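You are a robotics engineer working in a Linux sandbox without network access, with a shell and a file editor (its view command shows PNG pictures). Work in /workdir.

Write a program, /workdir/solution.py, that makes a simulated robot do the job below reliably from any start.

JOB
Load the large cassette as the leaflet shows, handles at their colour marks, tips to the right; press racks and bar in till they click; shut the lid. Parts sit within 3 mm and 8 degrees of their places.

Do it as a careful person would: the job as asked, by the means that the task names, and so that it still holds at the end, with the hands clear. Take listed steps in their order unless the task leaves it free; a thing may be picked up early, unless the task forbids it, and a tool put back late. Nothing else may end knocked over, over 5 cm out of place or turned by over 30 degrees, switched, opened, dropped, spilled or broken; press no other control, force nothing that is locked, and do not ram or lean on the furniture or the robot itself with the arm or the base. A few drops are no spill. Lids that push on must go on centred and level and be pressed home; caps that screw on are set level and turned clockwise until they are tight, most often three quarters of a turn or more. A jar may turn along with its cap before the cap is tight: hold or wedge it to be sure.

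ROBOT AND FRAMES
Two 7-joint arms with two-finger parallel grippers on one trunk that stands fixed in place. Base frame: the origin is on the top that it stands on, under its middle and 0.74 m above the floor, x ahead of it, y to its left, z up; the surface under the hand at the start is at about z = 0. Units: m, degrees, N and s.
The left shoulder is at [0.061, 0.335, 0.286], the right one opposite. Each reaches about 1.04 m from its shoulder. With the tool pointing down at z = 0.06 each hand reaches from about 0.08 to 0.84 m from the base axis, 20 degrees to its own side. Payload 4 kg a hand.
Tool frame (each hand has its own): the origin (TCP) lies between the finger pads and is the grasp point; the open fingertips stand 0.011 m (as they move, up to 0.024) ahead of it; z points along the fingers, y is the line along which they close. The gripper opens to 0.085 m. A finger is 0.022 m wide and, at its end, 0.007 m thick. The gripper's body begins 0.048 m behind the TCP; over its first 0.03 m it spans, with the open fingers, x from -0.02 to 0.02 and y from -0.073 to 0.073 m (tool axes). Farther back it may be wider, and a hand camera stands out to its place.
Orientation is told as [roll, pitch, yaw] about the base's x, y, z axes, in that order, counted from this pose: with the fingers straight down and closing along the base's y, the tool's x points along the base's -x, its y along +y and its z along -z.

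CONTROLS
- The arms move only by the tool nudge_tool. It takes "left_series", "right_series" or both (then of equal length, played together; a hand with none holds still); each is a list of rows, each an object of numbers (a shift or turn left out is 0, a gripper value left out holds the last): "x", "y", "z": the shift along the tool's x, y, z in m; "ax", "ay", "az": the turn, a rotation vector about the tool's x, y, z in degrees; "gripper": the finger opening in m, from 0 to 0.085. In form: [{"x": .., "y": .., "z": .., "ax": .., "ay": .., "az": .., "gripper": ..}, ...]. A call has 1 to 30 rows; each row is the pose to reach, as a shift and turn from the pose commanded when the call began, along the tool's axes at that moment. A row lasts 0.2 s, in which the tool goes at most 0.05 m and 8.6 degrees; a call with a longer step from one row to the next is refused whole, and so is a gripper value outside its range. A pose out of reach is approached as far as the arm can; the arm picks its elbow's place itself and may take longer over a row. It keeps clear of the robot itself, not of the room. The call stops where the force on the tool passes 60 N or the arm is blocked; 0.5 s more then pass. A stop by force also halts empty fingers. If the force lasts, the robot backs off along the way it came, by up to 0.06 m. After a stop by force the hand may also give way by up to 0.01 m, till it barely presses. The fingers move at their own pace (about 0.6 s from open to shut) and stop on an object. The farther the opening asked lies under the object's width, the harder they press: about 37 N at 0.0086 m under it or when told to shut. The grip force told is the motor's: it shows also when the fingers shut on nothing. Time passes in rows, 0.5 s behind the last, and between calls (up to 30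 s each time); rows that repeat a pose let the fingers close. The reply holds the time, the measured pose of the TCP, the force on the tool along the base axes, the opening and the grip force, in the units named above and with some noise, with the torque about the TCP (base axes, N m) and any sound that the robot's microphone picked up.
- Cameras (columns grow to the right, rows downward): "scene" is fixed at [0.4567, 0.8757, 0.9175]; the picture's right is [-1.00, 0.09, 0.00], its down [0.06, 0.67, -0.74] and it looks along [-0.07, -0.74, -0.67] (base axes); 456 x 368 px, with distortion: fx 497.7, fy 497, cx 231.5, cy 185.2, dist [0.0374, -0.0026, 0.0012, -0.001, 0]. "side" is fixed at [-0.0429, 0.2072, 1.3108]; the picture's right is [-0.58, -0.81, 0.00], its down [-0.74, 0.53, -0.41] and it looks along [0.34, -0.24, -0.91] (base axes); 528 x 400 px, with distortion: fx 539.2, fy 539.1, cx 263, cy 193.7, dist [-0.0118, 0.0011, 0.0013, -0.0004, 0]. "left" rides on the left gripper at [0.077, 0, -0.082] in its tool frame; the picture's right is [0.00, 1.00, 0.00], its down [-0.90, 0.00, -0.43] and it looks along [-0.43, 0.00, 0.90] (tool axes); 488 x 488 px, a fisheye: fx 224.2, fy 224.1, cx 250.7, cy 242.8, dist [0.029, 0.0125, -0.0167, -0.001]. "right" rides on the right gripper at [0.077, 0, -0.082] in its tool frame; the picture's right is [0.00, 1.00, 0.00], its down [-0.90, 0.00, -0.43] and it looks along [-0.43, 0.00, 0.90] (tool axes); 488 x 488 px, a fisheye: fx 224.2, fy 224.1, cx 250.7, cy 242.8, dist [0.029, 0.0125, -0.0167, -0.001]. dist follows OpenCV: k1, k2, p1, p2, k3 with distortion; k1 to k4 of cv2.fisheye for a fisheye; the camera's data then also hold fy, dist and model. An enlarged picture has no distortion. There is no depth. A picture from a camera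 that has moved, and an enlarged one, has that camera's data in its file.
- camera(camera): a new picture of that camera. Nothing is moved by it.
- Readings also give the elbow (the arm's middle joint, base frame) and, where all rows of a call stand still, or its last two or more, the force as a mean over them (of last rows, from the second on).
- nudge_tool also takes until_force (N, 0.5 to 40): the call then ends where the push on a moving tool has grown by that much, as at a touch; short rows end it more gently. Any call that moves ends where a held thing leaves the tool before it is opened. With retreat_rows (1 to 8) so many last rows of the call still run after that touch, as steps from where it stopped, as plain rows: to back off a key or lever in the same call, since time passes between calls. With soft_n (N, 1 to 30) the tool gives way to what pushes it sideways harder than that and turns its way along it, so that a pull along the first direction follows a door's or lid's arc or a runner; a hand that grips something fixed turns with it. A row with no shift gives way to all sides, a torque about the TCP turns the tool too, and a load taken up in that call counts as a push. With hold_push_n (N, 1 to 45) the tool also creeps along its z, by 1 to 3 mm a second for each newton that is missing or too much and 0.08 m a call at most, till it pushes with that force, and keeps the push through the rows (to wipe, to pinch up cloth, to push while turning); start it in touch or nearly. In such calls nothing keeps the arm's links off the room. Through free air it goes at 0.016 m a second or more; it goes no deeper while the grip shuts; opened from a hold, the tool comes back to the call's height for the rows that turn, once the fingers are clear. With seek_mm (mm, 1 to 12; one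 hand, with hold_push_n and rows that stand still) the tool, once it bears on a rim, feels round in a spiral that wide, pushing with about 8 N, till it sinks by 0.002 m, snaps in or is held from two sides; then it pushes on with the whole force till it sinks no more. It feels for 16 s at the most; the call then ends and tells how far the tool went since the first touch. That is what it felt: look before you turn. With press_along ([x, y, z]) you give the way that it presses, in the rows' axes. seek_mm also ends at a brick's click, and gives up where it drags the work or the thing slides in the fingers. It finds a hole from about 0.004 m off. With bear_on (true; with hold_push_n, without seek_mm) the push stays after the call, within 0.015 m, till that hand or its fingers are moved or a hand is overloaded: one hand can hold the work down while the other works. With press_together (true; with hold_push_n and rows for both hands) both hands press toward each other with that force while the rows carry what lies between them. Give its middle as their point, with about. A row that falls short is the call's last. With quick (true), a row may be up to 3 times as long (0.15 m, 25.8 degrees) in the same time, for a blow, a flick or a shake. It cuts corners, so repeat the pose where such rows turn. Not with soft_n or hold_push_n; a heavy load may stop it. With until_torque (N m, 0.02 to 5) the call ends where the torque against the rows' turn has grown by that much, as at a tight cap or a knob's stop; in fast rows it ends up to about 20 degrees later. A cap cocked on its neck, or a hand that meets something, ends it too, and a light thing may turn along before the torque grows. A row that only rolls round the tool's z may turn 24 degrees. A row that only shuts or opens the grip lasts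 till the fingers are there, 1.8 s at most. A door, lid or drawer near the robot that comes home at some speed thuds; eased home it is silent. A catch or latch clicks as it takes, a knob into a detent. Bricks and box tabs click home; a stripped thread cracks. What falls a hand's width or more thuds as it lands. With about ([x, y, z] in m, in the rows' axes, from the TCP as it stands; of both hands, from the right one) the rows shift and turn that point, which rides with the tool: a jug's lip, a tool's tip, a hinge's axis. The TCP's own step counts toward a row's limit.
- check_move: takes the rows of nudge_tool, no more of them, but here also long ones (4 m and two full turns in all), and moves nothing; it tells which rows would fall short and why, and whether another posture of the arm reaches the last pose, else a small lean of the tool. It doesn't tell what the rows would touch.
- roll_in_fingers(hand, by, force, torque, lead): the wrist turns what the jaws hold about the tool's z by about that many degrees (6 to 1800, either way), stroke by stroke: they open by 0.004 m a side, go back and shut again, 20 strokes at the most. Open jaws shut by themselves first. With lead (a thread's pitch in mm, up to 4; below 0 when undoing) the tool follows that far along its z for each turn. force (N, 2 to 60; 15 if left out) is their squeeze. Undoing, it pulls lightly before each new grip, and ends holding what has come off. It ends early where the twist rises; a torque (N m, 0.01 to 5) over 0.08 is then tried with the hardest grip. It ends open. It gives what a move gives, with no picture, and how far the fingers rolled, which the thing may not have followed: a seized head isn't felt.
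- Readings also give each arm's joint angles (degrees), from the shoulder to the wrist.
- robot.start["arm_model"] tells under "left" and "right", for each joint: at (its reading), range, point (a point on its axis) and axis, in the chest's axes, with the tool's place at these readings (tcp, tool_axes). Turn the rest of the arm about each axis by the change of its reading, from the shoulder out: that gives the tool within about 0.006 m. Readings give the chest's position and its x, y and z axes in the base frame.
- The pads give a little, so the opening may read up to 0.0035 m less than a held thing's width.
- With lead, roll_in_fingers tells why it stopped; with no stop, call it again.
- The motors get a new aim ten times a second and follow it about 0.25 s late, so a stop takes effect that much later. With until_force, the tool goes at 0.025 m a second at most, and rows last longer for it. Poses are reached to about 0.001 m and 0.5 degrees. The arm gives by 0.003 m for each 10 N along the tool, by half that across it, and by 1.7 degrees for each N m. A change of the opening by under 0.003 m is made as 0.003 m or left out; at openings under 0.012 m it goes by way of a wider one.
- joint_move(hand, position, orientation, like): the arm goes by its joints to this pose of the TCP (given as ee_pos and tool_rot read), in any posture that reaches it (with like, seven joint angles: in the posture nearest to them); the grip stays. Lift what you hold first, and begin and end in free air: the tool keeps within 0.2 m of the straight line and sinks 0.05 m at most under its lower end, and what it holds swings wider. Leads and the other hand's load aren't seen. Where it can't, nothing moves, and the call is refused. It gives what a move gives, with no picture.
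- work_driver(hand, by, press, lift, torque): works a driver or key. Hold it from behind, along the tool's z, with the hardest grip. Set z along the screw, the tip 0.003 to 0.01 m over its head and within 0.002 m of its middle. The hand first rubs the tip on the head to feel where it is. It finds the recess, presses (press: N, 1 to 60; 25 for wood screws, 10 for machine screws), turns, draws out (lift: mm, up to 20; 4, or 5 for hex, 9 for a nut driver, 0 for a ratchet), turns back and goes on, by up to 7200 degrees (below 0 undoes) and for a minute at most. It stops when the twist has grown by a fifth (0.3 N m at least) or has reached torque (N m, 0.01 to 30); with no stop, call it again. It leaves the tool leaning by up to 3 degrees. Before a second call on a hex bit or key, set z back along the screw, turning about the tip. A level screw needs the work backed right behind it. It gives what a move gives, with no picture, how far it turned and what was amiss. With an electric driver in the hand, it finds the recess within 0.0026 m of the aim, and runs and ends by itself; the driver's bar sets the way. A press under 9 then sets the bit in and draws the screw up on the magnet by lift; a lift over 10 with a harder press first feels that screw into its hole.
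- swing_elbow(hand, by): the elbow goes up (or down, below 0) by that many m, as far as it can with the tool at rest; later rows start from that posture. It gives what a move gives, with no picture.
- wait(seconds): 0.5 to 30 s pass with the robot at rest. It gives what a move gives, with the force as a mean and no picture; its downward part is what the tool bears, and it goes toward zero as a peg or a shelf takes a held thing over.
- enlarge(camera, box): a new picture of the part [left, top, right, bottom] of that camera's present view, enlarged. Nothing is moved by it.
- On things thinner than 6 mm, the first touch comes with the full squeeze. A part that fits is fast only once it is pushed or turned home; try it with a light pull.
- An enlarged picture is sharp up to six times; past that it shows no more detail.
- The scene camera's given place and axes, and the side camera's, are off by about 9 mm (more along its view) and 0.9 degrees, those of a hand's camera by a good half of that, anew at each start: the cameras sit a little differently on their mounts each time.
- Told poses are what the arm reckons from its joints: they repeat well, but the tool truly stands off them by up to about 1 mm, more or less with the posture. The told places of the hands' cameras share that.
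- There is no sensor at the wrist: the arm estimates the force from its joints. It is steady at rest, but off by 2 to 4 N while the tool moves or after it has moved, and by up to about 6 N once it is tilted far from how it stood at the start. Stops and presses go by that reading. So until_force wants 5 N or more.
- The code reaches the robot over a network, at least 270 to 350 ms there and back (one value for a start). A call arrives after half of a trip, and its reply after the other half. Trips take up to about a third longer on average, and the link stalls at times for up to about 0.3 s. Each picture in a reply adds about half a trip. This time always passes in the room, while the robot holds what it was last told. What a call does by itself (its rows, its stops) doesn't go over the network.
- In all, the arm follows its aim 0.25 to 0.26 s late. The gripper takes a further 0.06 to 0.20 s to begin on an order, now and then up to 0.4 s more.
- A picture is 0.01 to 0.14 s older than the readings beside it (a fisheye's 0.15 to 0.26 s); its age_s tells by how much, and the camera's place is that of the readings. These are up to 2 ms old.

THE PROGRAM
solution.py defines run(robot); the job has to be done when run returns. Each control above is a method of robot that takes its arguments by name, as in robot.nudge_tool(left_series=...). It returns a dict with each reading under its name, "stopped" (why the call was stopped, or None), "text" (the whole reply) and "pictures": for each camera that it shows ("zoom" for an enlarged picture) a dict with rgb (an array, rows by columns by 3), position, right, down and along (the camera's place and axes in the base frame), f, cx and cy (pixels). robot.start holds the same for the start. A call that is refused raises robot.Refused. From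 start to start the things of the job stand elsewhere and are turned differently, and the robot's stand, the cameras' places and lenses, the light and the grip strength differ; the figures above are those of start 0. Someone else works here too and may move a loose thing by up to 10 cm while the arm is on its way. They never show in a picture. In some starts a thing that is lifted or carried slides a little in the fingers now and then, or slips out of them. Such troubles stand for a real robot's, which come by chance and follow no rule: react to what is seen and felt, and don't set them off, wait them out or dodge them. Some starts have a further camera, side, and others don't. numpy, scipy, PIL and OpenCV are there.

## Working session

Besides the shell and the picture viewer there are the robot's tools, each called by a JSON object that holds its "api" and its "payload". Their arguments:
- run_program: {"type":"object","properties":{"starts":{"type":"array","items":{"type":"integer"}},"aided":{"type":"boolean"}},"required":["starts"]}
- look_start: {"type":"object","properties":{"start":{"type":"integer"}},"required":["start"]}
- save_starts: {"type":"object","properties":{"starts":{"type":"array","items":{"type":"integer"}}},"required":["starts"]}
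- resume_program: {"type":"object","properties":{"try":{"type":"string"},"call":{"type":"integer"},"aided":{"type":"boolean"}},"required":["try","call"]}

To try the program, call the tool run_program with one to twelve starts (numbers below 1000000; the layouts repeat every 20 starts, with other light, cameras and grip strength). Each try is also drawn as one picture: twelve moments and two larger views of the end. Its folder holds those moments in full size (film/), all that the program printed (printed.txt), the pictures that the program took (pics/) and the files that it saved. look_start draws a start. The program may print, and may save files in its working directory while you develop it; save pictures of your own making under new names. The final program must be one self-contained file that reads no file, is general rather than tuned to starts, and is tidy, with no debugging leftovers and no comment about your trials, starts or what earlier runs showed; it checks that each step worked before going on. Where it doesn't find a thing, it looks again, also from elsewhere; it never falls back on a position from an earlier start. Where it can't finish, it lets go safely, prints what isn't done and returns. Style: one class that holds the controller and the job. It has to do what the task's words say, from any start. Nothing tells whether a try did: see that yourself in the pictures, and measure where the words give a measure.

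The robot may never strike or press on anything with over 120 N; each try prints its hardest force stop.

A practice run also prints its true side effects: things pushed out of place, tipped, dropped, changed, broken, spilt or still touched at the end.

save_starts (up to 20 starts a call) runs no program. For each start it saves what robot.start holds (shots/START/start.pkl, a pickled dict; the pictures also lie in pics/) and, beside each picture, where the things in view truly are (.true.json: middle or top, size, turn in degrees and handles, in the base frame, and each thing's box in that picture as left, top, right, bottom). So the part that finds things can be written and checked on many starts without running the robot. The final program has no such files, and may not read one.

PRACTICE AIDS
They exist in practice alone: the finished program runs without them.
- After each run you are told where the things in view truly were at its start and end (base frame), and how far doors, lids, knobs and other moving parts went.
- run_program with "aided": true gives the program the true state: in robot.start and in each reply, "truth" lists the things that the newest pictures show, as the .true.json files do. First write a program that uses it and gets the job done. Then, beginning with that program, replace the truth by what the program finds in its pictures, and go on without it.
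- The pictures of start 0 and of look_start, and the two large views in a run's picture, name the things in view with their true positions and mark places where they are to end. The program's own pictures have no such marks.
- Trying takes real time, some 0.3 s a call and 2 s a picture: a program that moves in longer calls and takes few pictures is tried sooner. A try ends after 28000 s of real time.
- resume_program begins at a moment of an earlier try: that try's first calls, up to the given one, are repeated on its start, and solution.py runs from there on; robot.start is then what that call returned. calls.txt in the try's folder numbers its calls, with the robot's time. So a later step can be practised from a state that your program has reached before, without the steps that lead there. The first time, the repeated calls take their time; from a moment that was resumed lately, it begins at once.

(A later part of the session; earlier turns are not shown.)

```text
#15 nudge t=40 [0.3446, -0.1616, 0.2695] [0.0, 0.3, 96.7] F [-3.7, -2.3, 0.4] g 0.0853 q [16, 6, -16, 107, 2, 67, -116] 
#16 enlarge [167, 93, 326, 253]
#17 nudge t=46 [0.3212, -0.2024, 0.2692] [-0.4, 0.0, -153.3] F [0.3, -2.9, -1.6] g 0.0853 q [7, 1, -19, 113, 0, 66, 1] 
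#18 enlarge [168, 81, 343, 257]
#19 nudge t=50 [0.3698, -0.2101, 0.2704] [0.0, 0.1, -43.0] F [-1.2, -2.8, -1.4] g 0.0853 q [1, 7, -23, 107, 3, 67, 113] 
#20 enlarge [155, 72, 348, 265]
#21 nudge t=52 [0.3857, -0.256, 0.2178] [-0.1, -0.2, -60.1] F [-1.1, -1.0, 0.5] g 0.0853 q [-2, 11, -18, 113, 4, 57, 102] 
#22 enlarge [149, 37, 359, 247]
#23 nudge t=58 [0.28, -0.5959, 0.1448] [0.2, 0.2, -89.9] F [-1.0, -1.0, 0.2] g 0.0853 q [-41, 18, 13, 119, -6, 43, 148] 
#24 enlarge [133, 28, 368, 263]
#25 nudge t=60 [0.2792, -0.5944, 0.2568] [-0.1, -0.2, -89.8] F [-0.9, -2.8, 0.0] g 0.0853 q [-39, 8, 13, 108, -2, 64, 143] 
#26 enlarge [167, 59, 337, 229]
#27 nudge t=63 [0.2839, -0.6194, 0.1513] [-0.2, -0.1, -90.3] F [-0.8, -1.4, 0.7] g 0.0853 q [-42, 20, 13, 115, -6, 46, 148] 
#28 enlarge [133, 27, 369, 263]
#29 nudge t=65 [0.2829, -0.6188, 0.2633] [0.4, -0.1, -89.8] F [-1.9, -1.9, 0.4] g 0.0853 q [-42, 10, 13, 104, -3, 66, 146] 
#30 enlarge [165, 59, 335, 229]
#31 nudge t=68 [0.2185, -0.5101, 0.1277] [0.1, 0.4, -60.2] F [0.3, -1.7, -0.2] g 0.0853 q [-43, 10, 7, 138, -2, 34, 172] 
#32 enlarge [134, 33, 356, 255]
#33 nudge t=72 [0.2314, -0.5115, 0.1282] [0.1, -0.2, -120.3] F [-0.8, -2.3, 0.0] g 0.0853 q [-32, 10, 17, 137, -5, 34, 112] 
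#34 enlarge [80, 79, 291, 289]
#35 nudge t=77 [0.3221, -0.2658, 0.2504] [0.1, -0.4, -85.3] F [-1.1, -1.2, -1.2] g 0.0853 q [4, -1, -10, 119, 0, 62, 81] 
#36 nudge t=80 [0.2911, 0.0126, 0.2489] [0.2, 0.3, -30.1] F [-0.3, -2.6, 0.4] g 0.0853 q [35, 20, -27, 96, 10, 66, 85] 
#37 enlarge [144, 38, 353, 246]
#38 nudge t=83 [0.2892, 0.0155, 0.3335] [-0.2, -0.2, -30.0] F [-0.9, -1.5, 0.5] g 0.0853 q [36, 17, -28, 84, 8, 82, 86] 
#39 enlarge [162, 55, 337, 229]

start 8: the program ran to its end; ended at 80 s after 38 calls; force stops 0; side effects: none; picture: runs/007_start8/film.png
truly, at the start (base frame, m): large steel cassette middle [0.185, -0.12, 0.018], turned 6.0 degrees; blue mirror middle [0.255, 0.086, 0.019], turned -86.0 degrees; yellow probe middle [0.318, 0.095, 0.019], turned -86.0 degrees; red scaler middle [0.159, 0.083, 0.019], turned -86.0 degrees; green plugger middle [0.286, 0.093, 0.019], turned -86.0 degrees; purple burnisher middle [0.19, 0.085, 0.019], turned -86.0 degrees; black spatula middle [0.223, 0.084, 0.019], turned -86.0 degrees; notched rack middle [0.306, -0.251, 0.009], turned -84.0 degrees; notched rack middle [0.368, -0.092, 0.006], turned 143.0 degrees; orange holding bar middle [0.275, -0.332, 0.005], turned -105.0 degrees; leaflet middle [0.611, 0.194, 0.133], turned -104.0 degrees; large cassette lid middle [0.17, 0.007, 0.125], turned to 112.0 degrees (shut 0.0, open 112.0); red waste tray middle [0.28, 0.36, 0.014], turned -90.0 degrees; instrument rest middle [0.236, 0.103, 0.01], turned -86.0 degrees
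truly, at the end (base frame, m): large steel cassette middle [0.185, -0.12, 0.018], turned 6.0 degrees; blue mirror middle [0.255, 0.086, 0.019], turned -86.0 degrees; yellow probe middle [0.318, 0.095, 0.019], turned -86.0 degrees; red scaler middle [0.159, 0.083, 0.019], turned -86.0 degrees; green plugger middle [0.286, 0.093, 0.019], turned -86.0 degrees; purple burnisher middle [0.19, 0.085, 0.019], turned -86.0 degrees; black spatula middle [0.223, 0.084, 0.019], turned -86.0 degrees; notched rack middle [0.306, -0.251, 0.009], turned -84.0 degrees; notched rack middle [0.368, -0.092, 0.006], turned 143.0 degrees; orange holding bar middle [0.275, -0.332, 0.005], turned -105.0 degrees; large cassette lid middle [0.17, 0.007, 0.125], turned to 112.0 degrees (shut 0.0, open 112.0); green trap lid middle [0.29, 0.55, 0.107], turned -90.0 degrees; instrument rest middle [0.236, 0.103, 0.01], turned -86.0 degrees; suction trap middle [0.29, 0.55, 0.049], turned -90.0 degrees; clogged strainer middle [0.26, 0.715, 0.04], turned -90.0 degrees
truly, parts that move: large cassette lid turns from 0 (shut) to 112 (open) degrees: 112 at the start, 112 to 112 on the way, 112 at the end; ultraviolet cabinet door turns from 0 (shut) to 110 (open) degrees: 0 at the start, 0 to 0 on the way, 0 at the end; ultraviolet cabinet power switch turns from 0 (shut) to 50 (open) degrees: -0 at the start, -0 to -0 on the way, -0 at the end
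2, -2, 2, 92, 0, 90, 90] 
#9 camera 
#10 nudge t=27 [0.329, -0.5361, 0.3978] [0.4, -0.1, -90.3] F [1.1, 0.2, 0.6] g 0.0853 q [-16, 3, 23, 87, -1, 90, 129] 
#11 camera 
#12 nudge t=31 [0.2937, -0.5649, 0.3975] [0.3, 0.1, 176.2] F [1.0, 0.4, 1.5] g 0.0853 q [-18, 2, 28, 89, -1, 90, 43] 
#13 nudge t=35 [0.2594, -0.5953, 0.3973] [0.1, -0.4, 90.2] F [1.3, 0.8, 0.7] g 0.0853 q [-21, 2, 34, 88, -1, 90, -35] 
#14 camera 
True [[ 0.99040132 -0.13822168  0.          0.18456814]
 [ 0.13822168  0.99040132  0.         -0.12004933]
 [ 0.          0.          1.          0.        ]
 [ 0.          0.          0.          1.        ]] ('black', 'purple', 'green', 'red', 'yellow', 'blue')
#15 nudge t=41 [0.1667, -0.0971, 0.2693] [0.1, 0.2, 129.8] F [0.7, 0.1, -0.1] g 0.0853 q [28, -4, -34, 117, -2, 66, -111] 
#16 enlarge [157, 74, 348, 265]
#17 nudge t=45 [0.1699, -0.1456, 0.2691] [-0.1, 0.1, -120.0] F [1.0, 1.9, -0.3] g 0.0853 q [37, -10, -17, 123, -4, 68, 7] 
#18 enlarge [154, 72, 347, 265]
#19 nudge t=50 [0.2131, -0.1261, 0.2701] [0.1, 0.1, -9.9] F [0.6, 1.4, 1.3] g 0.0853 q [46, -4, -6, 118, -1, 66, 118] 
#20 enlarge [159, 81, 336, 258]
#21 nudge t=52 [0.2614, -0.1199, 0.2172] [-0.4, 0.0, -0.4] F [0.9, 0.0, 1.7] g 0.0853 q [43, 5, -3, 120, 1, 56, 133] 
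#22 enlarge [154, 48, 342, 237]
#23 nudge t=57 [0.434, -0.1332, 0.1387] [0.2, 0.1, -29.8] F [1.2, 0.3, 1.4] g 0.0853 q [34, 27, 10, 106, -6, 48, 129] 
#24 enlarge [123, 24, 376, 277]
#25 nudge t=59 [0.4351, -0.1328, 0.2495] [0.1, 0.1, -30.2] F [1.0, 1.1, 1.1] g 0.0853 q [34, 19, 9, 95, -4, 67, 126] 
#26 enlarge [161, 57, 338, 234]
#27 nudge t=64 [0.3445, -0.3195, 0.1329] [-0.2, -0.1, -59.7] F [0.6, -0.1, 1.0] g 0.0853 q [19, 14, 20, 130, -7, 37, 127] 
#28 enlarge [133, 28, 368, 262]
#29 nudge t=66 [0.3424, -0.3197, 0.2441] [0.1, -0.2, -60.2] F [1.4, 0.3, -0.3] g 0.0853 q [22, 0, 20, 119, 0, 61, 118] 
#30 enlarge [166, 59, 336, 229]
#31 nudge t=69 [0.2732, -0.4133, 0.1271] [0.0, 0.1, -89.8] F [1.5, 0.5, 1.0] g 0.0853 q [6, 8, 31, 140, -8, 33, 122] 
#32 enlarge [133, 28, 369, 264]
#33 nudge t=72 [0.324, -0.403, 0.1273] [-0.2, -0.2, -120.3] F [1.0, -0.1, 0.1] g 0.0853 q [16, 15, 38, 133, -15, 36, 93] 
#34 enlarge [81, 78, 293, 291]
#35 nudge t=77 [0.2529, 0.0316, 0.2428] [0.2, -0.2, -59.8] F [0.6, -1.2, 0.6] g 0.0853 q [66, 17, 6, 98, -2, 64, 60] 
#36 enlarge [149, 39, 356, 245]
#37 nudge t=80 [0.2535, 0.032, 0.3291] [0.0, 0.2, -59.8] F [1.5, 0.2, 0.6] g 0.0853 q [65, 14, 5, 86, -1, 80, 60] 
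#38 enlarge [166, 57, 338, 229]

start 9: the program ran to its end; ended at 92 s after 41 calls; force stops 0; side effects: none; picture: runs/007_start9/film.png
truly, at the start (base frame, m): large steel cassette middle [0.438, -0.324, 0.018], turned -166.0 degrees; blue mirror middle [0.347, -0.047, 0.019], turned -106.0 degrees; yellow probe middle [0.41, -0.061, 0.019], turned -106.0 degrees; red scaler middle [0.256, -0.016, 0.019], turned -106.0 degrees; green plugger middle [0.379, -0.052, 0.019], turned -106.0 degrees; purple burnisher middle [0.287, -0.025, 0.019], turned -106.0 degrees; black spatula middle [0.317, -0.038, 0.019], turned -106.0 degrees; notched rack middle [0.184, -0.384, 0.006], turned -151.0 degrees; notched rack middle [0.155, -0.563, 0.006], turned -165.0 degrees; orange holding bar middle [0.386, -0.561, 0.005], turned 118.0 degrees; large cassette lid middle [0.469, -0.447, 0.125], turned to 112.0 degrees (shut 0.0, open 112.0); instrument rest middle [0.336, -0.025, 0.01], turned -106.0 degrees; mouth prop middle [0.35, -0.85, 0.129], turned 110.0 degrees; leaflet middle [0.598, 0.031, 0.133], turned -92.0 degrees; ultraviolet cabinet door middle [0.433, -0.924, 0.237], turned to 0.0 degrees (shut 0.0, open 110.0); red waste tray middle [0.28, 0.16, 0.014], turned -90.0 degrees
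truly, at the end (base frame, m): large steel cassette middle [0.438, -0.324, 0.018], turned -166.0 degrees; blue mirror middle [0.347, -0.047, 0.019], turned -106.0 degrees; yellow probe middle [0.41, -0.061, 0.019], turned -106.0 degrees; red scaler middle [0.256, -0.016, 0.019], turned -106.0 degrees; green plugger middle [0.379, -0.052, 0.019], turned -106.0 degrees; purple burnisher middle [0.287, -0.025, 0.019], turned -106.0 degrees; black spatula middle [0.317, -0.038, 0.019], turned -106.0 degrees; notched rack middle [0.184, -0.384, 0.006], turned -151.0 degrees; notched rack middle [0.155, -0.563, 0.006], turned -165.0 degrees; orange holding bar middle [0.386, -0.561, 0.005], turned 118.0 degrees; instrument rest middle [0.336, -0.025, 0.01], turned -106.0 degrees; green trap lid middle [0.29, 0.35, 0.107], turned -90.0 degrees; clogged strainer middle [0.26, 0.515, 0.04], turned -90.0 degrees; red waste tray middle [0.28, 0.16, 0.014], turned -90.0 degrees; leaflet middle [0.598, 0.031, 0.133], turned -92.0 degrees; suction trap middle [0.29, 0.35, 0.049], turned -90.0 degrees
truly, parts that move: large cassette lid turns from 0 (shut) to 112 (open) degrees: 112 at the start, 112 to 112 on the way, 112 at the end; ultraviolet cabinet door turns from 0 (shut) to 110 (open) degrees: 0 at the start, 0 to 0 on the way, 0 at the end
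[-22, 2, 33, 89, -1, 90, -35] 
#14 camera 
True [[-0.97205072  0.23477095  0.          0.43480397]
 [-0.23477095 -0.97205072  0.         -0.32355389]
 [ 0.          0.          1.          0.        ]
 [ 0.          0.          0.          1.        ]] ('black', 'purple', 'green', 'red', 'yellow', 'blue')
#15 nudge t=38 [0.4443, -0.2946, 0.269] [0.2, 0.5, 71.8] F [-0.6, 1.1, 0.2] g 0.0853 q [10, 13, 6, 99, -1, 69, -112] 
#16 enlarge [153, 74, 345, 266]
#17 nudge t=43 [0.4041, -0.3262, 0.2696] [-0.3, 0.4, -178.3] F [-0.4, 0.7, -0.2] g 0.0853 q [-5, 8, -6, 106, 0, 66, 1] 
#18 enlarge [163, 86, 332, 255]
#19 nudge t=48 [0.4464, -0.3511, 0.2705] [0.0, 0.1, -68.0] F [-0.7, 0.3, -0.1] g 0.0853 q [-18, 14, -18, 98, 4, 69, 111] 
#20 enlarge [171, 88, 337, 254]
#21 nudge t=50 [0.4729, -0.3899, 0.2169] [-0.1, 0.0, -60.0] F [-0.6, -0.2, 0.5] g 0.0853 q [-19, 21, -15, 99, 6, 61, 123] 
#22 enlarge [151, 40, 357, 246]
#23 nudge t=55 [0.2441, -0.4224, 0.1799] [-0.1, -0.2, -30.3] F [-1.2, 1.9, -0.4] g 0.0853 q [-16, -4, 11, 137, 1, 46, 175] 
#24 enlarge [160, 50, 348, 238]
#25 nudge t=60 [0.26, -0.4108, 0.1658] [-0.2, 0.1, -132.8] F [-1.0, 0.9, 1.1] g 0.0853 q [-16, 0, 6, 137, 0, 43, 70] 
#26 nudge t=63 [0.2746, -0.4019, 0.1504] [0.2, 0.1, 125.0] F [-0.6, 0.6, 0.0] g 0.0853 q [-10, 4, 9, 138, -1, 39, -35] 
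#27 nudge t=67 [0.2892, -0.3907, 0.1361] [-0.2, 0.1, 30.2] F [-0.5, -0.4, -0.4] g 0.0853 q [1, 7, 18, 138, -4, 35, -130] 
#28 enlarge [188, 20, 433, 265]
#29 nudge t=71 [0.2288, -0.5663, 0.1405] [0.1, -0.4, 0.1] F [-1.5, 0.8, 0.0] g 0.0853 q [-27, 14, 34, 130, -13, 40, -110] 
#30 enlarge [132, 27, 368, 263]
#31 nudge t=73 [0.2281, -0.5662, 0.2504] [-0.1, 0.1, 0.1] F [-0.7, 1.6, 0.0] g 0.0853 q [-20, 1, 35, 117, 0, 62, -124] 
#32 enlarge [166, 60, 337, 231]
#33 nudge t=78 [0.2771, -0.5433, 0.2174] [0.1, -0.3, 78.3] F [-1.9, 1.0, 0.4] g 0.0853 q [-20, 6, 28, 119, -4, 56, -52] 
#34 nudge t=81 [0.3221, -0.521, 0.187] [0.4, -0.1, 150.0] F [-0.1, 0.3, 0.3] g 0.0853 q [-23, 11, 16, 119, -3, 50, 10] 
#35 enlarge [152, 47, 350, 245]
#36 nudge t=83 [0.3205, -0.5215, 0.2537] [-0.1, 0.2, 150.3] F [0.4, 0.1, 0.3] g 0.0853 q [-22, 5, 16, 112, -2, 63, 9] 
#37 enlarge [169, 63, 334, 228]
#38 nudge t=88 [0.2816, -0.079, 0.2468] [0.1, 0.3, -120.3] F [-1.3, 0.7, 0.3] g 0.0853 q [23, 9, -29, 110, 5, 62, 6] 
#39 enlarge [151, 49, 342, 240]
#40 nudge t=91 [0.2784, -0.0771, 0.3343] [-0.1, -0.1, -119.9] F [-1.5, 0.5, -0.7] g 0.0853 q [22, 5, -29, 97, 2, 79, 8] 
#41 enlarge [171, 64, 330, 223]

start 14: the program ran to its end; ended at 80 s after 38 calls; force stops 0; side effects: none; picture: runs/007_start14/film.png
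truly, at the start (base frame, m): large steel cassette middle [0.203, -0.046, 0.018], turned -90.0 degrees; blue mirror middle [0.288, 0.188, 0.019], turned -73.0 degrees; yellow probe middle [0.348, 0.21, 0.019], turned -73.0 degrees; red scaler middle [0.195, 0.164, 0.019], turned -73.0 degrees; green plugger middle [0.318, 0.201, 0.019], turned -73.0 degrees; purple burnisher middle [0.226, 0.174, 0.019], turned -73.0 degrees; black spatula middle [0.257, 0.179, 0.019], turned -73.0 degrees; notched rack middle [0.273, -0.226, 0.006], turned 118.0 degrees; notched rack middle [0.221, -0.333, 0.006], turned 96.0 degrees; orange holding bar middle [0.446, -0.258, 0.005], turned 172.0 degrees; large cassette lid middle [0.331, -0.047, 0.125], turned to 112.0 degrees (shut 0.0, open 112.0); leaflet middle [0.554, 0.197, 0.133], turned -78.0 degrees; leaflet middle [0.573, 0.72, 0.133], turned -90.0 degrees; green trap lid middle [0.24, 0.6, 0.107], turned -90.0 degrees; red waste tray middle [0.23, 0.41, 0.014], turned -90.0 degrees; instrument rest middle [0.267, 0.201, 0.01], turned -73.0 degrees
truly, at the end (base frame, m): large steel cassette middle [0.203, -0.046, 0.018], turned -90.0 degrees; blue mirror middle [0.288, 0.188, 0.019], turned -73.0 degrees; yellow probe middle [0.348, 0.21, 0.019], turned -73.0 degrees; red scaler middle [0.195, 0.164, 0.019], turned -73.0 degrees; green plugger middle [0.318, 0.201, 0.019], turned -73.0 degrees; purple burnisher middle [0.226, 0.174, 0.019], turned -73.0 degrees; black spatula middle [0.257, 0.179, 0.019], turned -73.0 degrees; notched rack middle [0.273, -0.226, 0.006], turned 118.0 degrees; notched rack middle [0.221, -0.333, 0.006], turned 96.0 degrees; orange holding bar middle [0.446, -0.258, 0.005], turned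 172.0 degrees; large cassette lid middle [0.331, -0.047, 0.125], turned to 112.0 degrees (shut 0.0, open 112.0); green trap lid middle [0.24, 0.6, 0.107], turned -90.0 degrees; instrument rest middle [0.267, 0.201, 0.01], turned -73.0 degrees; suction trap middle [0.24, 0.6, 0.049], turned -90.0 degrees; leaflet middle [0.554, 0.197, 0.133], turned -78.0 degrees; clogged strainer middle [0.21, 0.765, 0.04], turned -90.0 degrees
truly, parts that move: large cassette lid turns from 0 (shut) to 112 (open) degrees: 112 at the start, 112 to 112 on the way, 112 at the end; ultraviolet cabinet door turns from 0 (shut) to 110 (open) degrees: 0 at the start, 0 to 0 on the way, 0 at the end; ultraviolet cabinet power switch turns from 0 (shut) to 50 (open) degrees: -0 at the start, -0 to -0 on the way, -0 at the end
0, 90] 
#9 camera 
#10 nudge t=26 [0.3308, -0.5342, 0.3982] [0.0, -0.4, -89.9] F [-0.8, -0.3, -0.9] g 0.0853 q [-17, 3, 22, 87, -1, 90, 128] 
#11 camera 
#12 nudge t=30 [0.294, -0.5652, 0.3983] [0.0, -0.2, 176.5] F [0.2, 1.4, -0.8] g 0.0853 q [-19, 2, 28, 88, -1, 90, 43] 
#13 nudge t=33 [0.2595, -0.594, 0.3975] [-0.1, 0.3, 89.4] F [0.4, 1.5, 0.6] g 0.0853 q [-22, 1, 32, 89, -1, 90, -36] 
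#14 camera 
True [[-0.00336972  0.99999432  0.          0.20502726]
 [-0.99999432 -0.00336972  0.         -0.04627408]
 [ 0.          0.          1.          0.        ]
 [ 0.          0.          0.          1.        ]] ('black', 'purple', 'green', 'red', 'yellow', 'blue')
#15 nudge t=40 [0.1804, -0.0257, 0.272] [-0.2, -0.1, 133.9] F [-0.7, 1.6, -0.3] g 0.0853 q [40, 7, -31, 107, 4, 67, -119] 
#16 enlarge [153, 70, 346, 263]
#17 nudge t=45 [0.1905, -0.0731, 0.2702] [0.0, 0.1, -117.0] F [-1.1, -0.1, 1.1] g 0.0853 q [29, 1, -34, 113, 1, 66, 0] 
#18 enlarge [155, 76, 341, 261]
#19 nudge t=50 [0.2356, -0.0489, 0.2698] [-0.1, 0.3, -6.3] F [-0.7, -0.3, 0.5] g 0.0853 q [22, 9, -41, 106, 6, 67, 109] 
#20 enlarge [165, 90, 328, 253]
#21 nudge t=52 [0.2805, -0.0467, 0.2171] [-0.2, -0.2, -0.4] F [-0.4, 1.3, 0.1] g 0.0853 q [21, 17, -39, 109, 13, 59, 114] 
#22 enlarge [159, 54, 342, 237]
#23 nudge t=57 [0.3432, -0.2544, 0.1589] [0.3, 0.2, -29.6] F [-0.3, 0.0, 0.7] g 0.0853 q [-6, 12, -24, 126, 7, 43, 128] 
#24 enlarge [137, 32, 366, 261]
#25 nudge t=59 [0.3418, -0.2539, 0.2693] [-0.1, -0.3, -30.0] F [-0.6, -0.2, 0.5] g 0.0853 q [-10, 1, -25, 113, 1, 66, 134] 
#26 enlarge [168, 61, 335, 228]
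#27 nudge t=64 [0.2596, -0.3939, 0.1459] [0.0, 0.1, -60.2] F [0.2, 0.8, 0.5] g 0.0853 q [-26, 3, -8, 140, 1, 37, 137] 
#28 enlarge [129, 32, 366, 269]
#29 nudge t=67 [0.3112, -0.4051, 0.147] [-0.3, 0.1, -89.9] F [-0.9, -0.6, 0.0] g 0.0853 q [-21, 9, -5, 132, 1, 39, 105] 
#30 enlarge [56, 40, 278, 261]
#31 nudge t=70 [0.3842, -0.2867, 0.1356] [0.1, -0.1, -150.2] F [-0.7, 1.2, -0.8] g 0.0853 q [8, 18, 1, 123, 0, 40, 23] 
#32 enlarge [138, 34, 359, 255]
#33 nudge t=73 [0.3836, -0.2868, 0.2469] [0.1, 0.1, -150.1] F [-2.2, 1.9, 1.5] g 0.0853 q [8, 7, 1, 111, 0, 62, 23] 
#34 enlarge [170, 63, 330, 224]
#35 nudge t=77 [0.2479, 0.1258, 0.2353] [0.2, 0.1, -89.9] F [-0.7, -0.2, -0.4] g 0.0853 q [52, 31, -25, 82, 14, 70, 11] 
#36 enlarge [150, 45, 345, 240]
#37 nudge t=79 [0.2504, 0.1256, 0.325] [0.0, -0.1, -89.9] F [-0.8, 1.3, -0.2] g 0.0853 q [52, 28, -26, 69, 12, 85, 14] 
#38 enlarge [167, 61, 329, 223]

start 15: the program ran to its end; ended at 83 s after 38 calls; force stops 0; side effects: none; picture: runs/007_start15/film.png
truly, at the start (base frame, m): large steel cassette middle [0.342, -0.117, 0.018], turned -77.0 degrees; blue mirror middle [0.313, 0.138, 0.019], turned -73.0 degrees; yellow probe middle [0.373, 0.161, 0.019], turned -73.0 degrees; red scaler middle [0.22, 0.115, 0.019], turned -73.0 degrees; green plugger middle [0.342, 0.152, 0.019], turned -73.0 degrees; purple burnisher middle [0.25, 0.124, 0.019], turned -73.0 degrees; black spatula middle [0.282, 0.13, 0.019], turned -73.0 degrees; notched rack middle [0.423, -0.378, 0.006], turned 94.0 degrees; notched rack middle [0.111, -0.13, 0.006], turned 20.0 degrees; orange holding bar middle [0.256, -0.309, 0.005], turned 82.0 degrees; leaflet middle [0.593, 0.179, 0.133], turned -87.0 degrees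; large cassette lid middle [0.466, -0.088, 0.125], turned to 112.0 degrees (shut 0.0, open 112.0); instrument rest middle [0.292, 0.151, 0.01], turned -73.0 degrees; red waste tray middle [0.28, 0.36, 0.014], turned -90.0 degrees; green trap lid middle [0.29, 0.55, 0.107], turned -90.0 degrees; suction trap middle [0.29, 0.55, 0.049], turned -90.0 degrees
truly, at the end (base frame, m): large steel cassette middle [0.342, -0.117, 0.018], turned -77.0 degrees; blue mirror middle [0.313, 0.138, 0.019], turned -73.0 degrees; yellow probe middle [0.373, 0.161, 0.019], turned -73.0 degrees; red scaler middle [0.22, 0.115, 0.019], turned -73.0 degrees; green plugger middle [0.342, 0.152, 0.019], turned -73.0 degrees; purple burnisher middle [0.25, 0.124, 0.019], turned -73.0 degrees; black spatula middle [0.282, 0.13, 0.019], turned -73.0 degrees; notched rack middle [0.423, -0.378, 0.006], turned 94.0 degrees; notched rack middle [0.111, -0.13, 0.006], turned 20.0 degrees; orange holding bar middle [0.256, -0.309, 0.005], turned 82.0 degrees; green trap lid middle [0.29, 0.55, 0.107], turned -90.0 degrees; instrument rest middle [0.292, 0.151, 0.01], turned -73.0 degrees; large cassette lid middle [0.466, -0.088, 0.125], turned to 112.0 degrees (shut 0.0, open 112.0); leaflet middle [0.593, 0.179, 0.133], turned -87.0 degrees; suction trap middle [0.29, 0.55, 0.049], turned -90.0 degrees; red waste tray middle [0.28, 0.36, 0.014], turned -90.0 degrees
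truly, parts that move: large cassette lid turns from 0 (shut) to 112 (open) degrees: 112 at the start, 112 to 112 on the way, 112 at the end; ultraviolet cabinet door turns from 0 (shut) to 110 (open) degrees: 0 at the start, 0 to 0 on the way, 0 at the end; ultraviolet cabinet power switch turns from 0 (shut) to 50 (open) degrees: -0 at the start, -0 to -0 on the way, -0 at the end
 
#9 camera 
#10 nudge t=28 [0.3301, -0.536, 0.397] [-0.1, 0.2, -90.0] F [0.4, -0.5, 2.2] g 0.0853 q [-16, 3, 23, 87, -1, 90, 129] 
#11 camera 
#12 nudge t=33 [0.2934, -0.5664, 0.3977] [0.4, 0.1, 176.6] F [0.9, -1.6, 0.9] g 0.0853 q [-18, 2, 29, 88, -1, 90, 43] 
#13 nudge t=36 [0.2599, -0.5939, 0.3971] [-0.2, 0.1, 89.5] F [0.7, -0.2, 2.7] g 0.0853 q [-21, 2, 34, 89, -1, 90, -36] 
#14 camera 
True [[ 0.22771147  0.97372865  0.          0.33790634]
 [-0.97372865  0.22771147  0.         -0.11219191]
 [ 0.          0.          1.          0.        ]
 [ 0.          0.          0.          1.        ]] ('black', 'purple', 'green', 'red', 'yellow', 'blue')
#15 nudge t=42 [0.3256, -0.083, 0.273] [-0.1, -0.4, 108.9] F [1.1, 0.5, 2.1] g 0.0853 q [25, 11, -21, 102, 4, 68, -118] 
#16 enlarge [174, 89, 333, 248]
#17 nudge t=47 [0.3143, -0.1308, 0.2697] [-0.1, 0.0, -141.2] F [-0.3, -0.2, 1.1] g 0.0853 q [10, 6, -31, 108, 4, 66, -3] 
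#18 enlarge [159, 75, 347, 263]
#19 nudge t=52 [0.3638, -0.1272, 0.2701] [-0.2, 0.1, -31.1] F [0.3, -0.2, 3.2] g 0.0853 q [-2, 15, -45, 101, 11, 69, 103] 
#20 enlarge [154, 71, 348, 265]
#21 nudge t=54 [0.3765, -0.1782, 0.2173] [-0.2, -0.1, -60.4] F [0.2, -1.0, 1.6] g 0.0853 q [-4, 15, -36, 110, 11, 58, 82] 
#22 enlarge [153, 41, 355, 243]
#23 nudge t=59 [0.1785, -0.1233, 0.1408] [0.0, -0.4, 0.5] F [-0.5, 1.3, 1.0] g 0.0853 q [13, 13, -54, 135, 18, 38, 100] 
#24 enlarge [134, 28, 377, 272]
#25 nudge t=61 [0.2244, -0.0795, 0.1859] [0.0, 0.3, -0.4] F [-0.1, -1.1, 1.2] g 0.0853 q [11, 16, -55, 121, 16, 51, 105] 
#26 enlarge [112, 20, 314, 222]
#27 nudge t=67 [0.4293, -0.4508, 0.1374] [0.1, 0.2, -89.6] F [1.5, 0.3, 1.4] g 0.0853 q [-31, 25, -17, 112, 10, 45, 99] 
#28 enlarge [135, 33, 366, 263]
#29 nudge t=69 [0.4283, -0.4515, 0.2478] [0.1, -0.3, -90.1] F [0.8, -1.5, 1.2] g 0.0853 q [-33, 15, -19, 101, 6, 64, 102] 
#30 enlarge [167, 61, 334, 228]
#31 nudge t=72 [0.2875, -0.3689, 0.1419] [0.3, 0.1, -59.8] F [1.0, -0.2, 1.8] g 0.0853 q [-34, 7, -26, 137, 5, 36, 124] 
#32 enlarge [140, 37, 360, 257]
#33 nudge t=74 [0.3338, -0.3258, 0.1848] [-0.2, 0.0, -60.0] F [-1.0, -1.3, 0.0] g 0.0853 q [-26, 7, -30, 126, 5, 48, 114] 
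#34 enlarge [111, 68, 296, 253]
#35 nudge t=79 [0.349, 0.1625, 0.2477] [0.0, 0.2, -0.4] F [0.2, -0.8, 1.6] g 0.0853 q [40, 45, -44, 61, 29, 84, 102] 
#36 enlarge [151, 44, 346, 239]
#37 nudge t=82 [0.3461, 0.1612, 0.3366] [0.1, -0.3, 0.0] F [1.1, -0.8, 1.3] g 0.0853 q [44, 43, -44, 47, 29, 98, 105] 
#38 enlarge [169, 61, 330, 223]

start 17: the program ran to its end; ended at 95 s after 39 calls; force stops 0; side effects: none; picture: runs/007_start17/film.png
truly, at the start (base frame, m): large steel cassette middle [0.471, -0.19, 0.018], turned 142.0 degrees; blue mirror middle [0.312, 0.138, 0.019], turned -73.0 degrees; yellow probe middle [0.372, 0.161, 0.019], turned -73.0 degrees; red scaler middle [0.219, 0.115, 0.019], turned -73.0 degrees; green plugger middle [0.341, 0.152, 0.019], turned -73.0 degrees; purple burnisher middle [0.249, 0.124, 0.019], turned -73.0 degrees; black spatula middle [0.281, 0.13, 0.019], turned -73.0 degrees; notched rack middle [0.279, -0.431, 0.006], turned 99.0 degrees; notched rack middle [0.201, -0.243, 0.006], turned 3.0 degrees; orange holding bar middle [0.433, -0.359, 0.005], turned 93.0 degrees; large cassette lid middle [0.392, -0.29, 0.125], turned to 112.0 degrees (shut 0.0, open 112.0); leaflet middle [0.597, 0.205, 0.133], turned -96.0 degrees; instrument rest middle [0.291, 0.151, 0.01], turned -73.0 degrees; red waste tray middle [0.28, 0.36, 0.014], turned -90.0 degrees
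truly, at the end (base frame, m): large steel cassette middle [0.471, -0.19, 0.018], turned 142.0 degrees; blue mirror middle [0.312, 0.138, 0.019], turned -73.0 degrees; yellow probe middle [0.372, 0.161, 0.019], turned -73.0 degrees; red scaler middle [0.219, 0.115, 0.019], turned -73.0 degrees; green plugger middle [0.341, 0.152, 0.019], turned -73.0 degrees; purple burnisher middle [0.249, 0.124, 0.019], turned -73.0 degrees; black spatula middle [0.281, 0.13, 0.019], turned -73.0 degrees; notched rack middle [0.279, -0.431, 0.006], turned 99.0 degrees; notched rack middle [0.201, -0.243, 0.006], turned 3.0 degrees; orange holding bar middle [0.433, -0.359, 0.005], turned 93.0 degrees; green trap lid middle [0.29, 0.55, 0.107], turned -90.0 degrees; instrument rest middle [0.291, 0.151, 0.01], turned -73.0 degrees; suction trap middle [0.29, 0.55, 0.049], turned -90.0 degrees; leaflet middle [0.597, 0.205, 0.133], turned -96.0 degrees; clogged strainer middle [0.26, 0.715, 0.04], turned -90.0 degrees; red waste tray middle [0.28, 0.36, 0.014], turned -90.0 degrees
truly, parts that move: large cassette lid turns from 0 (shut) to 112 (open) degrees: 112 at the start, 112 to 112 on the way, 112 at the end; ultraviolet cabinet door turns from 0 (shut) to 110 (open) degrees: 0 at the start, 0 to 0 on the way, 0 at the end; ultraviolet cabinet power switch turns from 0 (shut) to 50 (open) degrees: -0 at the start, -0 to -0 on the way, -0 at the end
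90, 129] 
#11 camera 
#12 nudge t=33 [0.2936, -0.5664, 0.3975] [0.0, -0.2, 176.4] F [-0.7, 1.6, 0.4] g 0.0852 q [-18, 2, 29, 88, -1, 90, 43] 
#13 nudge t=36 [0.2592, -0.5937, 0.3976] [-0.1, 0.0, 89.6] F [-0.1, 0.0, -0.1] g 0.0852 q [-20, 1, 34, 89, -1, 90, -36] 
#14 camera 
True [[-0.80747782 -0.58989793  0.          0.47020166]
 [ 0.58989793 -0.80747782  0.         -0.19238607]
 [ 0.          0.          1.          0.        ]
 [ 0.          0.          0.          1.        ]] ('black', 'purple', 'green', 'red', 'yellow', 'blue')
#15 nudge t=41 [0.468, -0.1613, 0.2705] [-0.1, -0.1, 89.8] F [-0.9, 0.1, 0.0] g 0.0852 q [22, 20, 0, 89, 0, 71, -112] 
#16 enlarge [154, 70, 347, 263]
#17 nudge t=46 [0.4413, -0.2015, 0.2701] [0.1, -0.2, -161.2] F [-1.2, -0.5, 1.1] g 0.0852 q [4, 16, -19, 95, 6, 69, -5] 
#18 enlarge [153, 71, 346, 263]
#19 nudge t=51 [0.4901, -0.2156, 0.2698] [0.2, 0.0, -50.8] F [-0.4, 0.5, 0.4] g 0.0852 q [-13, 26, -42, 87, 18, 73, 98] 
#20 enlarge [160, 82, 333, 255]
#21 nudge t=53 [0.5355, -0.2298, 0.2174] [0.0, 0.1, -30.0] F [-1.4, -0.1, 0.7] g 0.0852 q [-14, 35, -44, 85, 25, 70, 117] 
#22 enlarge [162, 52, 346, 236]
#23 nudge t=62 [0.2825, -0.5058, 0.1431] [0.1, 0.0, -89.7] F [-0.2, 0.0, -0.5] g 0.0852 q [-62, 14, -27, 129, 10, 39, 118] 
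#24 enlarge [132, 30, 365, 263]
#25 nudge t=65 [0.2809, -0.5055, 0.2502] [0.2, -0.1, -90.2] F [-0.3, 0.2, -0.6] g 0.0852 q [-66, 1, -28, 117, 1, 62, 128] 
#26 enlarge [164, 59, 335, 229]
#27 nudge t=71 [0.28, -0.2378, 0.2008] [-0.1, 0.3, 0.1] F [-1.6, -0.9, 0.4] g 0.0852 q [-32, 1, -54, 128, 1, 52, 158] 
#28 enlarge [154, 47, 352, 245]
#29 nudge t=74 [0.2368, -0.1939, 0.1562] [0.0, 0.0, 0.0] F [0.0, 0.1, 1.3] g 0.0852 q [-13, 7, -53, 136, 8, 40, 133] 
#30 enlarge [106, 79, 323, 295]
#31 nudge t=79 [0.3177, -0.2921, 0.2504] [0.0, 0.2, -55.4] F [-0.3, -0.3, 0.5] g 0.0852 q [-31, -2, -37, 119, -2, 62, 119] 
#32 nudge t=82 [0.4392, -0.4683, 0.1724] [-0.1, 0.0, -89.9] F [-0.6, 0.2, 1.4] g 0.0852 q [-40, 25, -27, 106, 14, 53, 97] 
#33 enlarge [148, 20, 352, 224]
#34 nudge t=85 [0.4898, -0.4569, 0.129] [0.2, -0.1, -120.1] F [-0.4, 0.6, 0.7] g 0.0852 q [-28, 32, -17, 101, 12, 49, 66] 
#35 enlarge [68, 51, 265, 247]
#36 nudge t=92 [0.3079, 0.0889, 0.2453] [0.0, -0.1, -60.3] F [-0.6, 0.1, 0.7] g 0.0852 q [35, 33, -41, 82, 22, 74, 42] 
#37 enlarge [160, 48, 349, 236]
#38 nudge t=94 [0.3091, 0.0885, 0.3343] [0.2, 0.4, -59.8] F [-0.7, 0.6, -0.9] g 0.0852 q [34, 30, -44, 70, 20, 88, 45] 
#39 enlarge [174, 64, 331, 222]

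start 18: the program ran to its end; ended at 85 s after 38 calls; force stops 0; side effects: none; picture: runs/007_start18/film.png
truly, at the start (base frame, m): large steel cassette middle [0.383, -0.12, 0.018], turned -84.0 degrees; blue mirror middle [0.356, 0.142, 0.019], turned -55.0 degrees; yellow probe middle [0.406, 0.183, 0.019], turned -55.0 degrees; red scaler middle [0.275, 0.091, 0.019], turned -55.0 degrees; green plugger middle [0.38, 0.164, 0.019], turned -55.0 degrees; purple burnisher middle [0.301, 0.109, 0.019], turned -55.0 degrees; black spatula middle [0.329, 0.125, 0.019], turned -55.0 degrees; notched rack middle [0.354, -0.262, 0.009], turned -89.0 degrees; notched rack middle [0.155, -0.04, 0.006], turned 4.0 degrees; orange holding bar middle [0.312, -0.341, 0.005], turned -71.0 degrees; large cassette lid middle [0.51, -0.107, 0.125], turned to 112.0 degrees (shut 0.0, open 112.0); leaflet middle [0.644, 0.122, 0.133], turned -97.0 degrees; red waste tray middle [0.28, 0.36, 0.014], turned -90.0 degrees; instrument rest middle [0.332, 0.148, 0.01], turned -55.0 degrees; green trap lid middle [0.29, 0.55, 0.107], turned -90.0 degrees; suction trap middle [0.29, 0.55, 0.049], turned -90.0 degrees
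truly, at the end (base frame, m): large steel cassette middle [0.383, -0.12, 0.018], turned -84.0 degrees; blue mirror middle [0.356, 0.142, 0.019], turned -55.0 degrees; yellow probe middle [0.406, 0.183, 0.019], turned -55.0 degrees; red scaler middle [0.275, 0.091, 0.019], turned -55.0 degrees; green plugger middle [0.38, 0.164, 0.019], turned -55.0 degrees; purple burnisher middle [0.301, 0.109, 0.019], turned -55.0 degrees; black spatula middle [0.329, 0.125, 0.019], turned -55.0 degrees; notched rack middle [0.354, -0.262, 0.009], turned -89.0 degrees; notched rack middle [0.155, -0.04, 0.006], turned 4.0 degrees; orange holding bar middle [0.312, -0.341, 0.005], turned -71.0 degrees; red waste tray middle [0.28, 0.36, 0.014], turned -90.0 degrees; instrument rest middle [0.332, 0.148, 0.01], turned -55.0 degrees; green trap lid middle [0.29, 0.55, 0.107], turned -90.0 degrees; suction trap middle [0.29, 0.55, 0.049], turned -90.0 degrees; leaflet middle [0.644, 0.122, 0.133], turned -97.0 degrees; clogged strainer middle [0.26, 0.715, 0.04], turned -90.0 degrees
truly, parts that move: large cassette lid turns from 0 (shut) to 112 (open) degrees: 112 at the start, 112 to 112 on the way, 112 at the end; ultraviolet cabinet door turns from 0 (shut) to 110 (open) degrees: 0 at the start, 0 to 0 on the way, 0 at the end; ultraviolet cabinet power switch turns from 0 (shut) to 50 (open) degrees: -0 at the start, -0 to -0 on the way, -0 at the end

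#9 camera 
#10 nudge t=26 [0.3313, -0.5352, 0.3986] [-0.1, -0.5, -89.9] F [0.2, -0.7, 0.2] g 0.0853 q [-17, 3, 22, 87, -1, 90, 128] 
#11 camera 
#12 nudge t=31 [0.2931, -0.5664, 0.3976] [0.0, 0.0, 176.5] F [0.0, -0.5, 0.5] g 0.0853 q [-19, 2, 28, 88, -1, 90, 44] 
#13 nudge t=34 [0.2599, -0.594, 0.398] [-0.2, 0.1, 89.6] F [1.2, -1.1, -0.8] g 0.0853 q [-22, 2, 33, 88, -1, 90, -36] 
#14 camera 
True [[ 0.0965083   0.99533218  0.          0.38105359]
 [-0.99533218  0.0965083   0.         -0.11570608]
 [ 0.          0.          1.          0.        ]
 [ 0.          0.          0.          1.        ]] ('black', 'purple', 'green', 'red', 'yellow', 'blue')
#15 nudge t=40 [0.3719, -0.0866, 0.2701] [0.3, -0.1, 104.4] F [0.7, -1.1, 0.4] g 0.0853 q [26, 15, -16, 96, 4, 69, -118] 
#16 enlarge [170, 87, 334, 251]
#17 nudge t=45 [0.3557, -0.1321, 0.2693] [0.1, 0.1, -145.5] F [1.6, -0.8, 0.3] g 0.0853 q [8, 11, -31, 103, 6, 67, -6] 
#18 enlarge [157, 74, 347, 264]
#19 nudge t=50 [0.4063, -0.1327, 0.27] [0.1, 0.0, -35.7] F [-0.1, -1.6, -0.5] g 0.0853 q [-8, 22, -53, 96, 19, 72, 96] 
#20 enlarge [153, 70, 346, 264]
#21 nudge t=53 [0.3809, -0.1924, 0.2171] [-0.2, 0.0, -90.1] F [1.2, -0.7, -0.8] g 0.0853 q [-9, 16, -39, 110, 12, 58, 54] 
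#22 enlarge [156, 52, 339, 235]
#23 nudge t=58 [0.2213, -0.0744, 0.1462] [0.1, -0.1, -29.9] F [0.9, -1.2, -0.4] g 0.0853 q [15, 22, -54, 125, 26, 45, 64] 
#24 enlarge [139, 32, 365, 258]
#25 nudge t=61 [0.2218, -0.0747, 0.257] [0.3, 0.0, -30.1] F [0.6, -0.8, -1.3] g 0.0853 q [-2, 9, -66, 112, 9, 64, 82] 
#26 enlarge [168, 62, 332, 226]
#27 nudge t=66 [0.3518, -0.3351, 0.1324] [-0.1, -0.5, -90.1] F [0.4, -1.6, -1.5] g 0.0853 q [-29, 18, -34, 128, 17, 39, 72] 
#28 enlarge [134, 28, 364, 259]
#29 nudge t=69 [0.3504, -0.3357, 0.2401] [0.1, 0.1, -90.2] F [0.4, -0.5, -0.7] g 0.0853 q [-38, 4, -38, 116, 3, 60, 88] 
#30 enlarge [166, 60, 333, 227]
#31 nudge t=72 [0.3087, -0.4143, 0.1401] [-0.1, 0.2, -89.7] F [0.3, -0.5, 0.2] g 0.0853 q [-48, 13, -34, 132, 11, 38, 97] 
#32 enlarge [137, 28, 372, 263]
#33 nudge t=74 [0.3473, -0.403, 0.2506] [0.0, -0.1, -59.9] F [1.0, -1.6, 0.5] g 0.0853 q [-53, 5, -41, 114, 3, 62, 131] 
#34 enlarge [166, 60, 336, 230]
#35 nudge t=82 [0.2486, 0.3071, 0.1504] [0.1, 0.1, -89.8] F [0.1, -1.2, -1.1] g 0.0853 q [64, 61, -33, 42, 28, 83, 5] 
#36 enlarge [178, 20, 398, 240]
#37 nudge t=85 [0.3352, 0.2638, 0.1491] [-0.3, -0.3, -90.2] F [0.9, -0.8, 0.7] g 0.0853 q [54, 60, -35, 45, 30, 82, 12] 
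#38 enlarge [98, 20, 325, 247]

start 19: the program ran to its end; ended at 84 s after 39 calls; force stops 0; side effects: none; picture: runs/007_start19/film.png
truly, at the start (base frame, m): large steel cassette middle [0.323, -0.311, 0.018], turned -88.0 degrees; blue mirror middle [0.216, -0.056, 0.019], turned -70.0 degrees; yellow probe middle [0.274, -0.03, 0.019], turned -70.0 degrees; red scaler middle [0.124, -0.084, 0.019], turned -70.0 degrees; green plugger middle [0.244, -0.041, 0.019], turned -70.0 degrees; purple burnisher middle [0.154, -0.073, 0.019], turned -70.0 degrees; black spatula middle [0.185, -0.066, 0.019], turned -70.0 degrees; notched rack middle [0.383, -0.514, 0.006], turned 67.0 degrees; notched rack middle [0.152, -0.583, 0.006], turned -77.0 degrees; orange holding bar middle [0.172, -0.485, 0.005], turned -113.0 degrees; large cassette lid middle [0.45, -0.307, 0.125], turned to 112.0 degrees (shut 0.0, open 112.0); leaflet middle [0.613, -0.085, 0.133], turned -85.0 degrees; instrument rest middle [0.194, -0.044, 0.01], turned -70.0 degrees; red waste tray middle [0.28, 0.16, 0.014], turned -90.0 degrees; mouth prop middle [0.35, -0.85, 0.129], turned 110.0 degrees
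truly, at the end (base frame, m): large steel cassette middle [0.323, -0.311, 0.018], turned -88.0 degrees; blue mirror middle [0.216, -0.056, 0.019], turned -70.0 degrees; yellow probe middle [0.274, -0.03, 0.019], turned -70.0 degrees; red scaler middle [0.124, -0.084, 0.019], turned -70.0 degrees; green plugger middle [0.244, -0.041, 0.019], turned -70.0 degrees; purple burnisher middle [0.154, -0.073, 0.019], turned -70.0 degrees; black spatula middle [0.185, -0.066, 0.019], turned -70.0 degrees; notched rack middle [0.383, -0.514, 0.006], turned 67.0 degrees; notched rack middle [0.152, -0.583, 0.006], turned -77.0 degrees; orange holding bar middle [0.172, -0.485, 0.005], turned -113.0 degrees; instrument rest middle [0.194, -0.044, 0.01], turned -70.0 degrees; red waste tray middle [0.28, 0.16, 0.014], turned -90.0 degrees; large cassette lid middle [0.45, -0.307, 0.125], turned to 112.0 degrees (shut 0.0, open 112.0); green trap lid middle [0.29, 0.35, 0.107], turned -90.0 degrees; leaflet middle [0.613, -0.085, 0.133], turned -85.0 degrees; clogged strainer middle [0.26, 0.515, 0.04], turned -90.0 degrees
truly, parts that move: large cassette lid turns from 0 (shut) to 112 (open) degrees: 112 at the start, 112 to 112 on the way, 112 at the end; ultraviolet cabinet door turns from 0 (shut) to 110 (open) degrees: 0 at the start, 0 to 0 on the way, 0 at the end
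#11 camera 
#12 nudge t=32 [0.2944, -0.5661, 0.3973] [0.0, 0.3, 176.6] F [-0.9, -0.5, -0.5] g 0.085 q [-16, 2, 31, 88, -1, 90, 44] 
#13 nudge t=35 [0.2596, -0.5941, 0.3975] [-0.2, 0.0, 89.8] F [-0.7, -0.8, -0.3] g 0.085 q [-19, 2, 36, 89, -1, 90, -35] 
#14 camera 
True [[ 0.03398046  0.9994225   0.          0.32709718]
 [-0.9994225   0.03398046  0.         -0.31224798]
 [ 0.          0.          1.          0.        ]
 [ 0.          0.          0.          1.        ]] ('black', 'purple', 'green', 'red', 'yellow', 'blue')
#15 nudge t=40 [0.3343, -0.2841, 0.2696] [0.4, 0.2, 74.9] F [-1.4, -0.3, -0.3] g 0.085 q [5, -1, -4, 115, 0, 67, -114] 
#16 enlarge [158, 82, 334, 258]
#17 nudge t=44 [0.2971, -0.3149, 0.2694] [-0.2, 0.0, -175.1] F [-1.1, -1.1, -0.7] g 0.085 q [8, -7, 4, 120, 0, 67, 1] 
#18 enlarge [174, 91, 334, 251]
#19 nudge t=50 [0.3392, -0.3382, 0.2711] [-0.1, 0.1, -65.0] F [-2.1, 0.1, -0.1] g 0.085 q [12, -2, 13, 115, 0, 66, 116] 
#20 enlarge [163, 78, 345, 260]
#21 nudge t=52 [0.3267, -0.3881, 0.2168] [-0.1, -0.2, -90.3] F [-0.1, -0.3, 0.0] g 0.085 q [6, 2, 19, 123, 0, 55, 103] 
#22 enlarge [160, 55, 336, 232]
#23 nudge t=57 [0.3448, -0.5811, 0.1401] [0.1, 0.3, -120.1] F [-1.4, -0.3, -0.6] g 0.085 q [-18, 24, 32, 114, -18, 46, 120] 
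#24 enlarge [131, 31, 364, 264]
#25 nudge t=59 [0.344, -0.5779, 0.2524] [0.1, -0.2, -119.9] F [-1.4, 0.3, -0.3] g 0.085 q [-14, 14, 34, 104, -8, 65, 111] 
#26 enlarge [166, 61, 335, 230]
#27 nudge t=64 [0.1132, -0.6491, 0.1396] [0.1, -0.1, -119.8] F [-1.3, -0.2, -0.6] g 0.085 q [-48, 19, 41, 124, -19, 42, 162] 
#28 enlarge [157, 48, 351, 242]
#29 nudge t=66 [0.1114, -0.6476, 0.2489] [0.2, -0.1, -119.9] F [-1.4, 0.2, -0.5] g 0.085 q [-41, 6, 45, 113, -5, 62, 148] 
#30 enlarge [184, 75, 322, 213]
#31 nudge t=69 [0.1328, -0.5509, 0.1307] [-0.2, 0.1, -120.0] F [-1.2, 0.1, -0.1] g 0.085 q [-37, 9, 39, 139, -10, 34, 145] 
#32 enlarge [138, 32, 369, 263]
#33 nudge t=72 [0.1762, -0.5968, 0.1745] [-0.1, 0.2, -120.0] F [-1.2, -0.6, 0.6] g 0.085 q [-34, 10, 38, 126, -8, 47, 137] 
#34 enlarge [108, 34, 304, 229]
#35 nudge t=78 [0.2764, -0.3266, 0.2051] [0.0, 0.2, -77.6] F [-0.8, -0.9, -0.3] g 0.085 q [8, -5, 7, 132, 0, 53, 101] 
#36 nudge t=81 [0.2485, -0.0346, 0.2343] [-0.5, -0.2, 0.0] F [-1.8, -0.9, 0.0] g 0.085 q [41, 12, -20, 108, 5, 61, 117] 
#37 enlarge [148, 42, 348, 241]
#38 nudge t=83 [0.2373, -0.0428, 0.1678] [0.5, -0.1, 29.9] F [-1.0, -1.1, -0.1] g 0.085 q [37, 17, -25, 118, 9, 47, 142] 
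#39 enlarge [175, 50, 390, 264]
```

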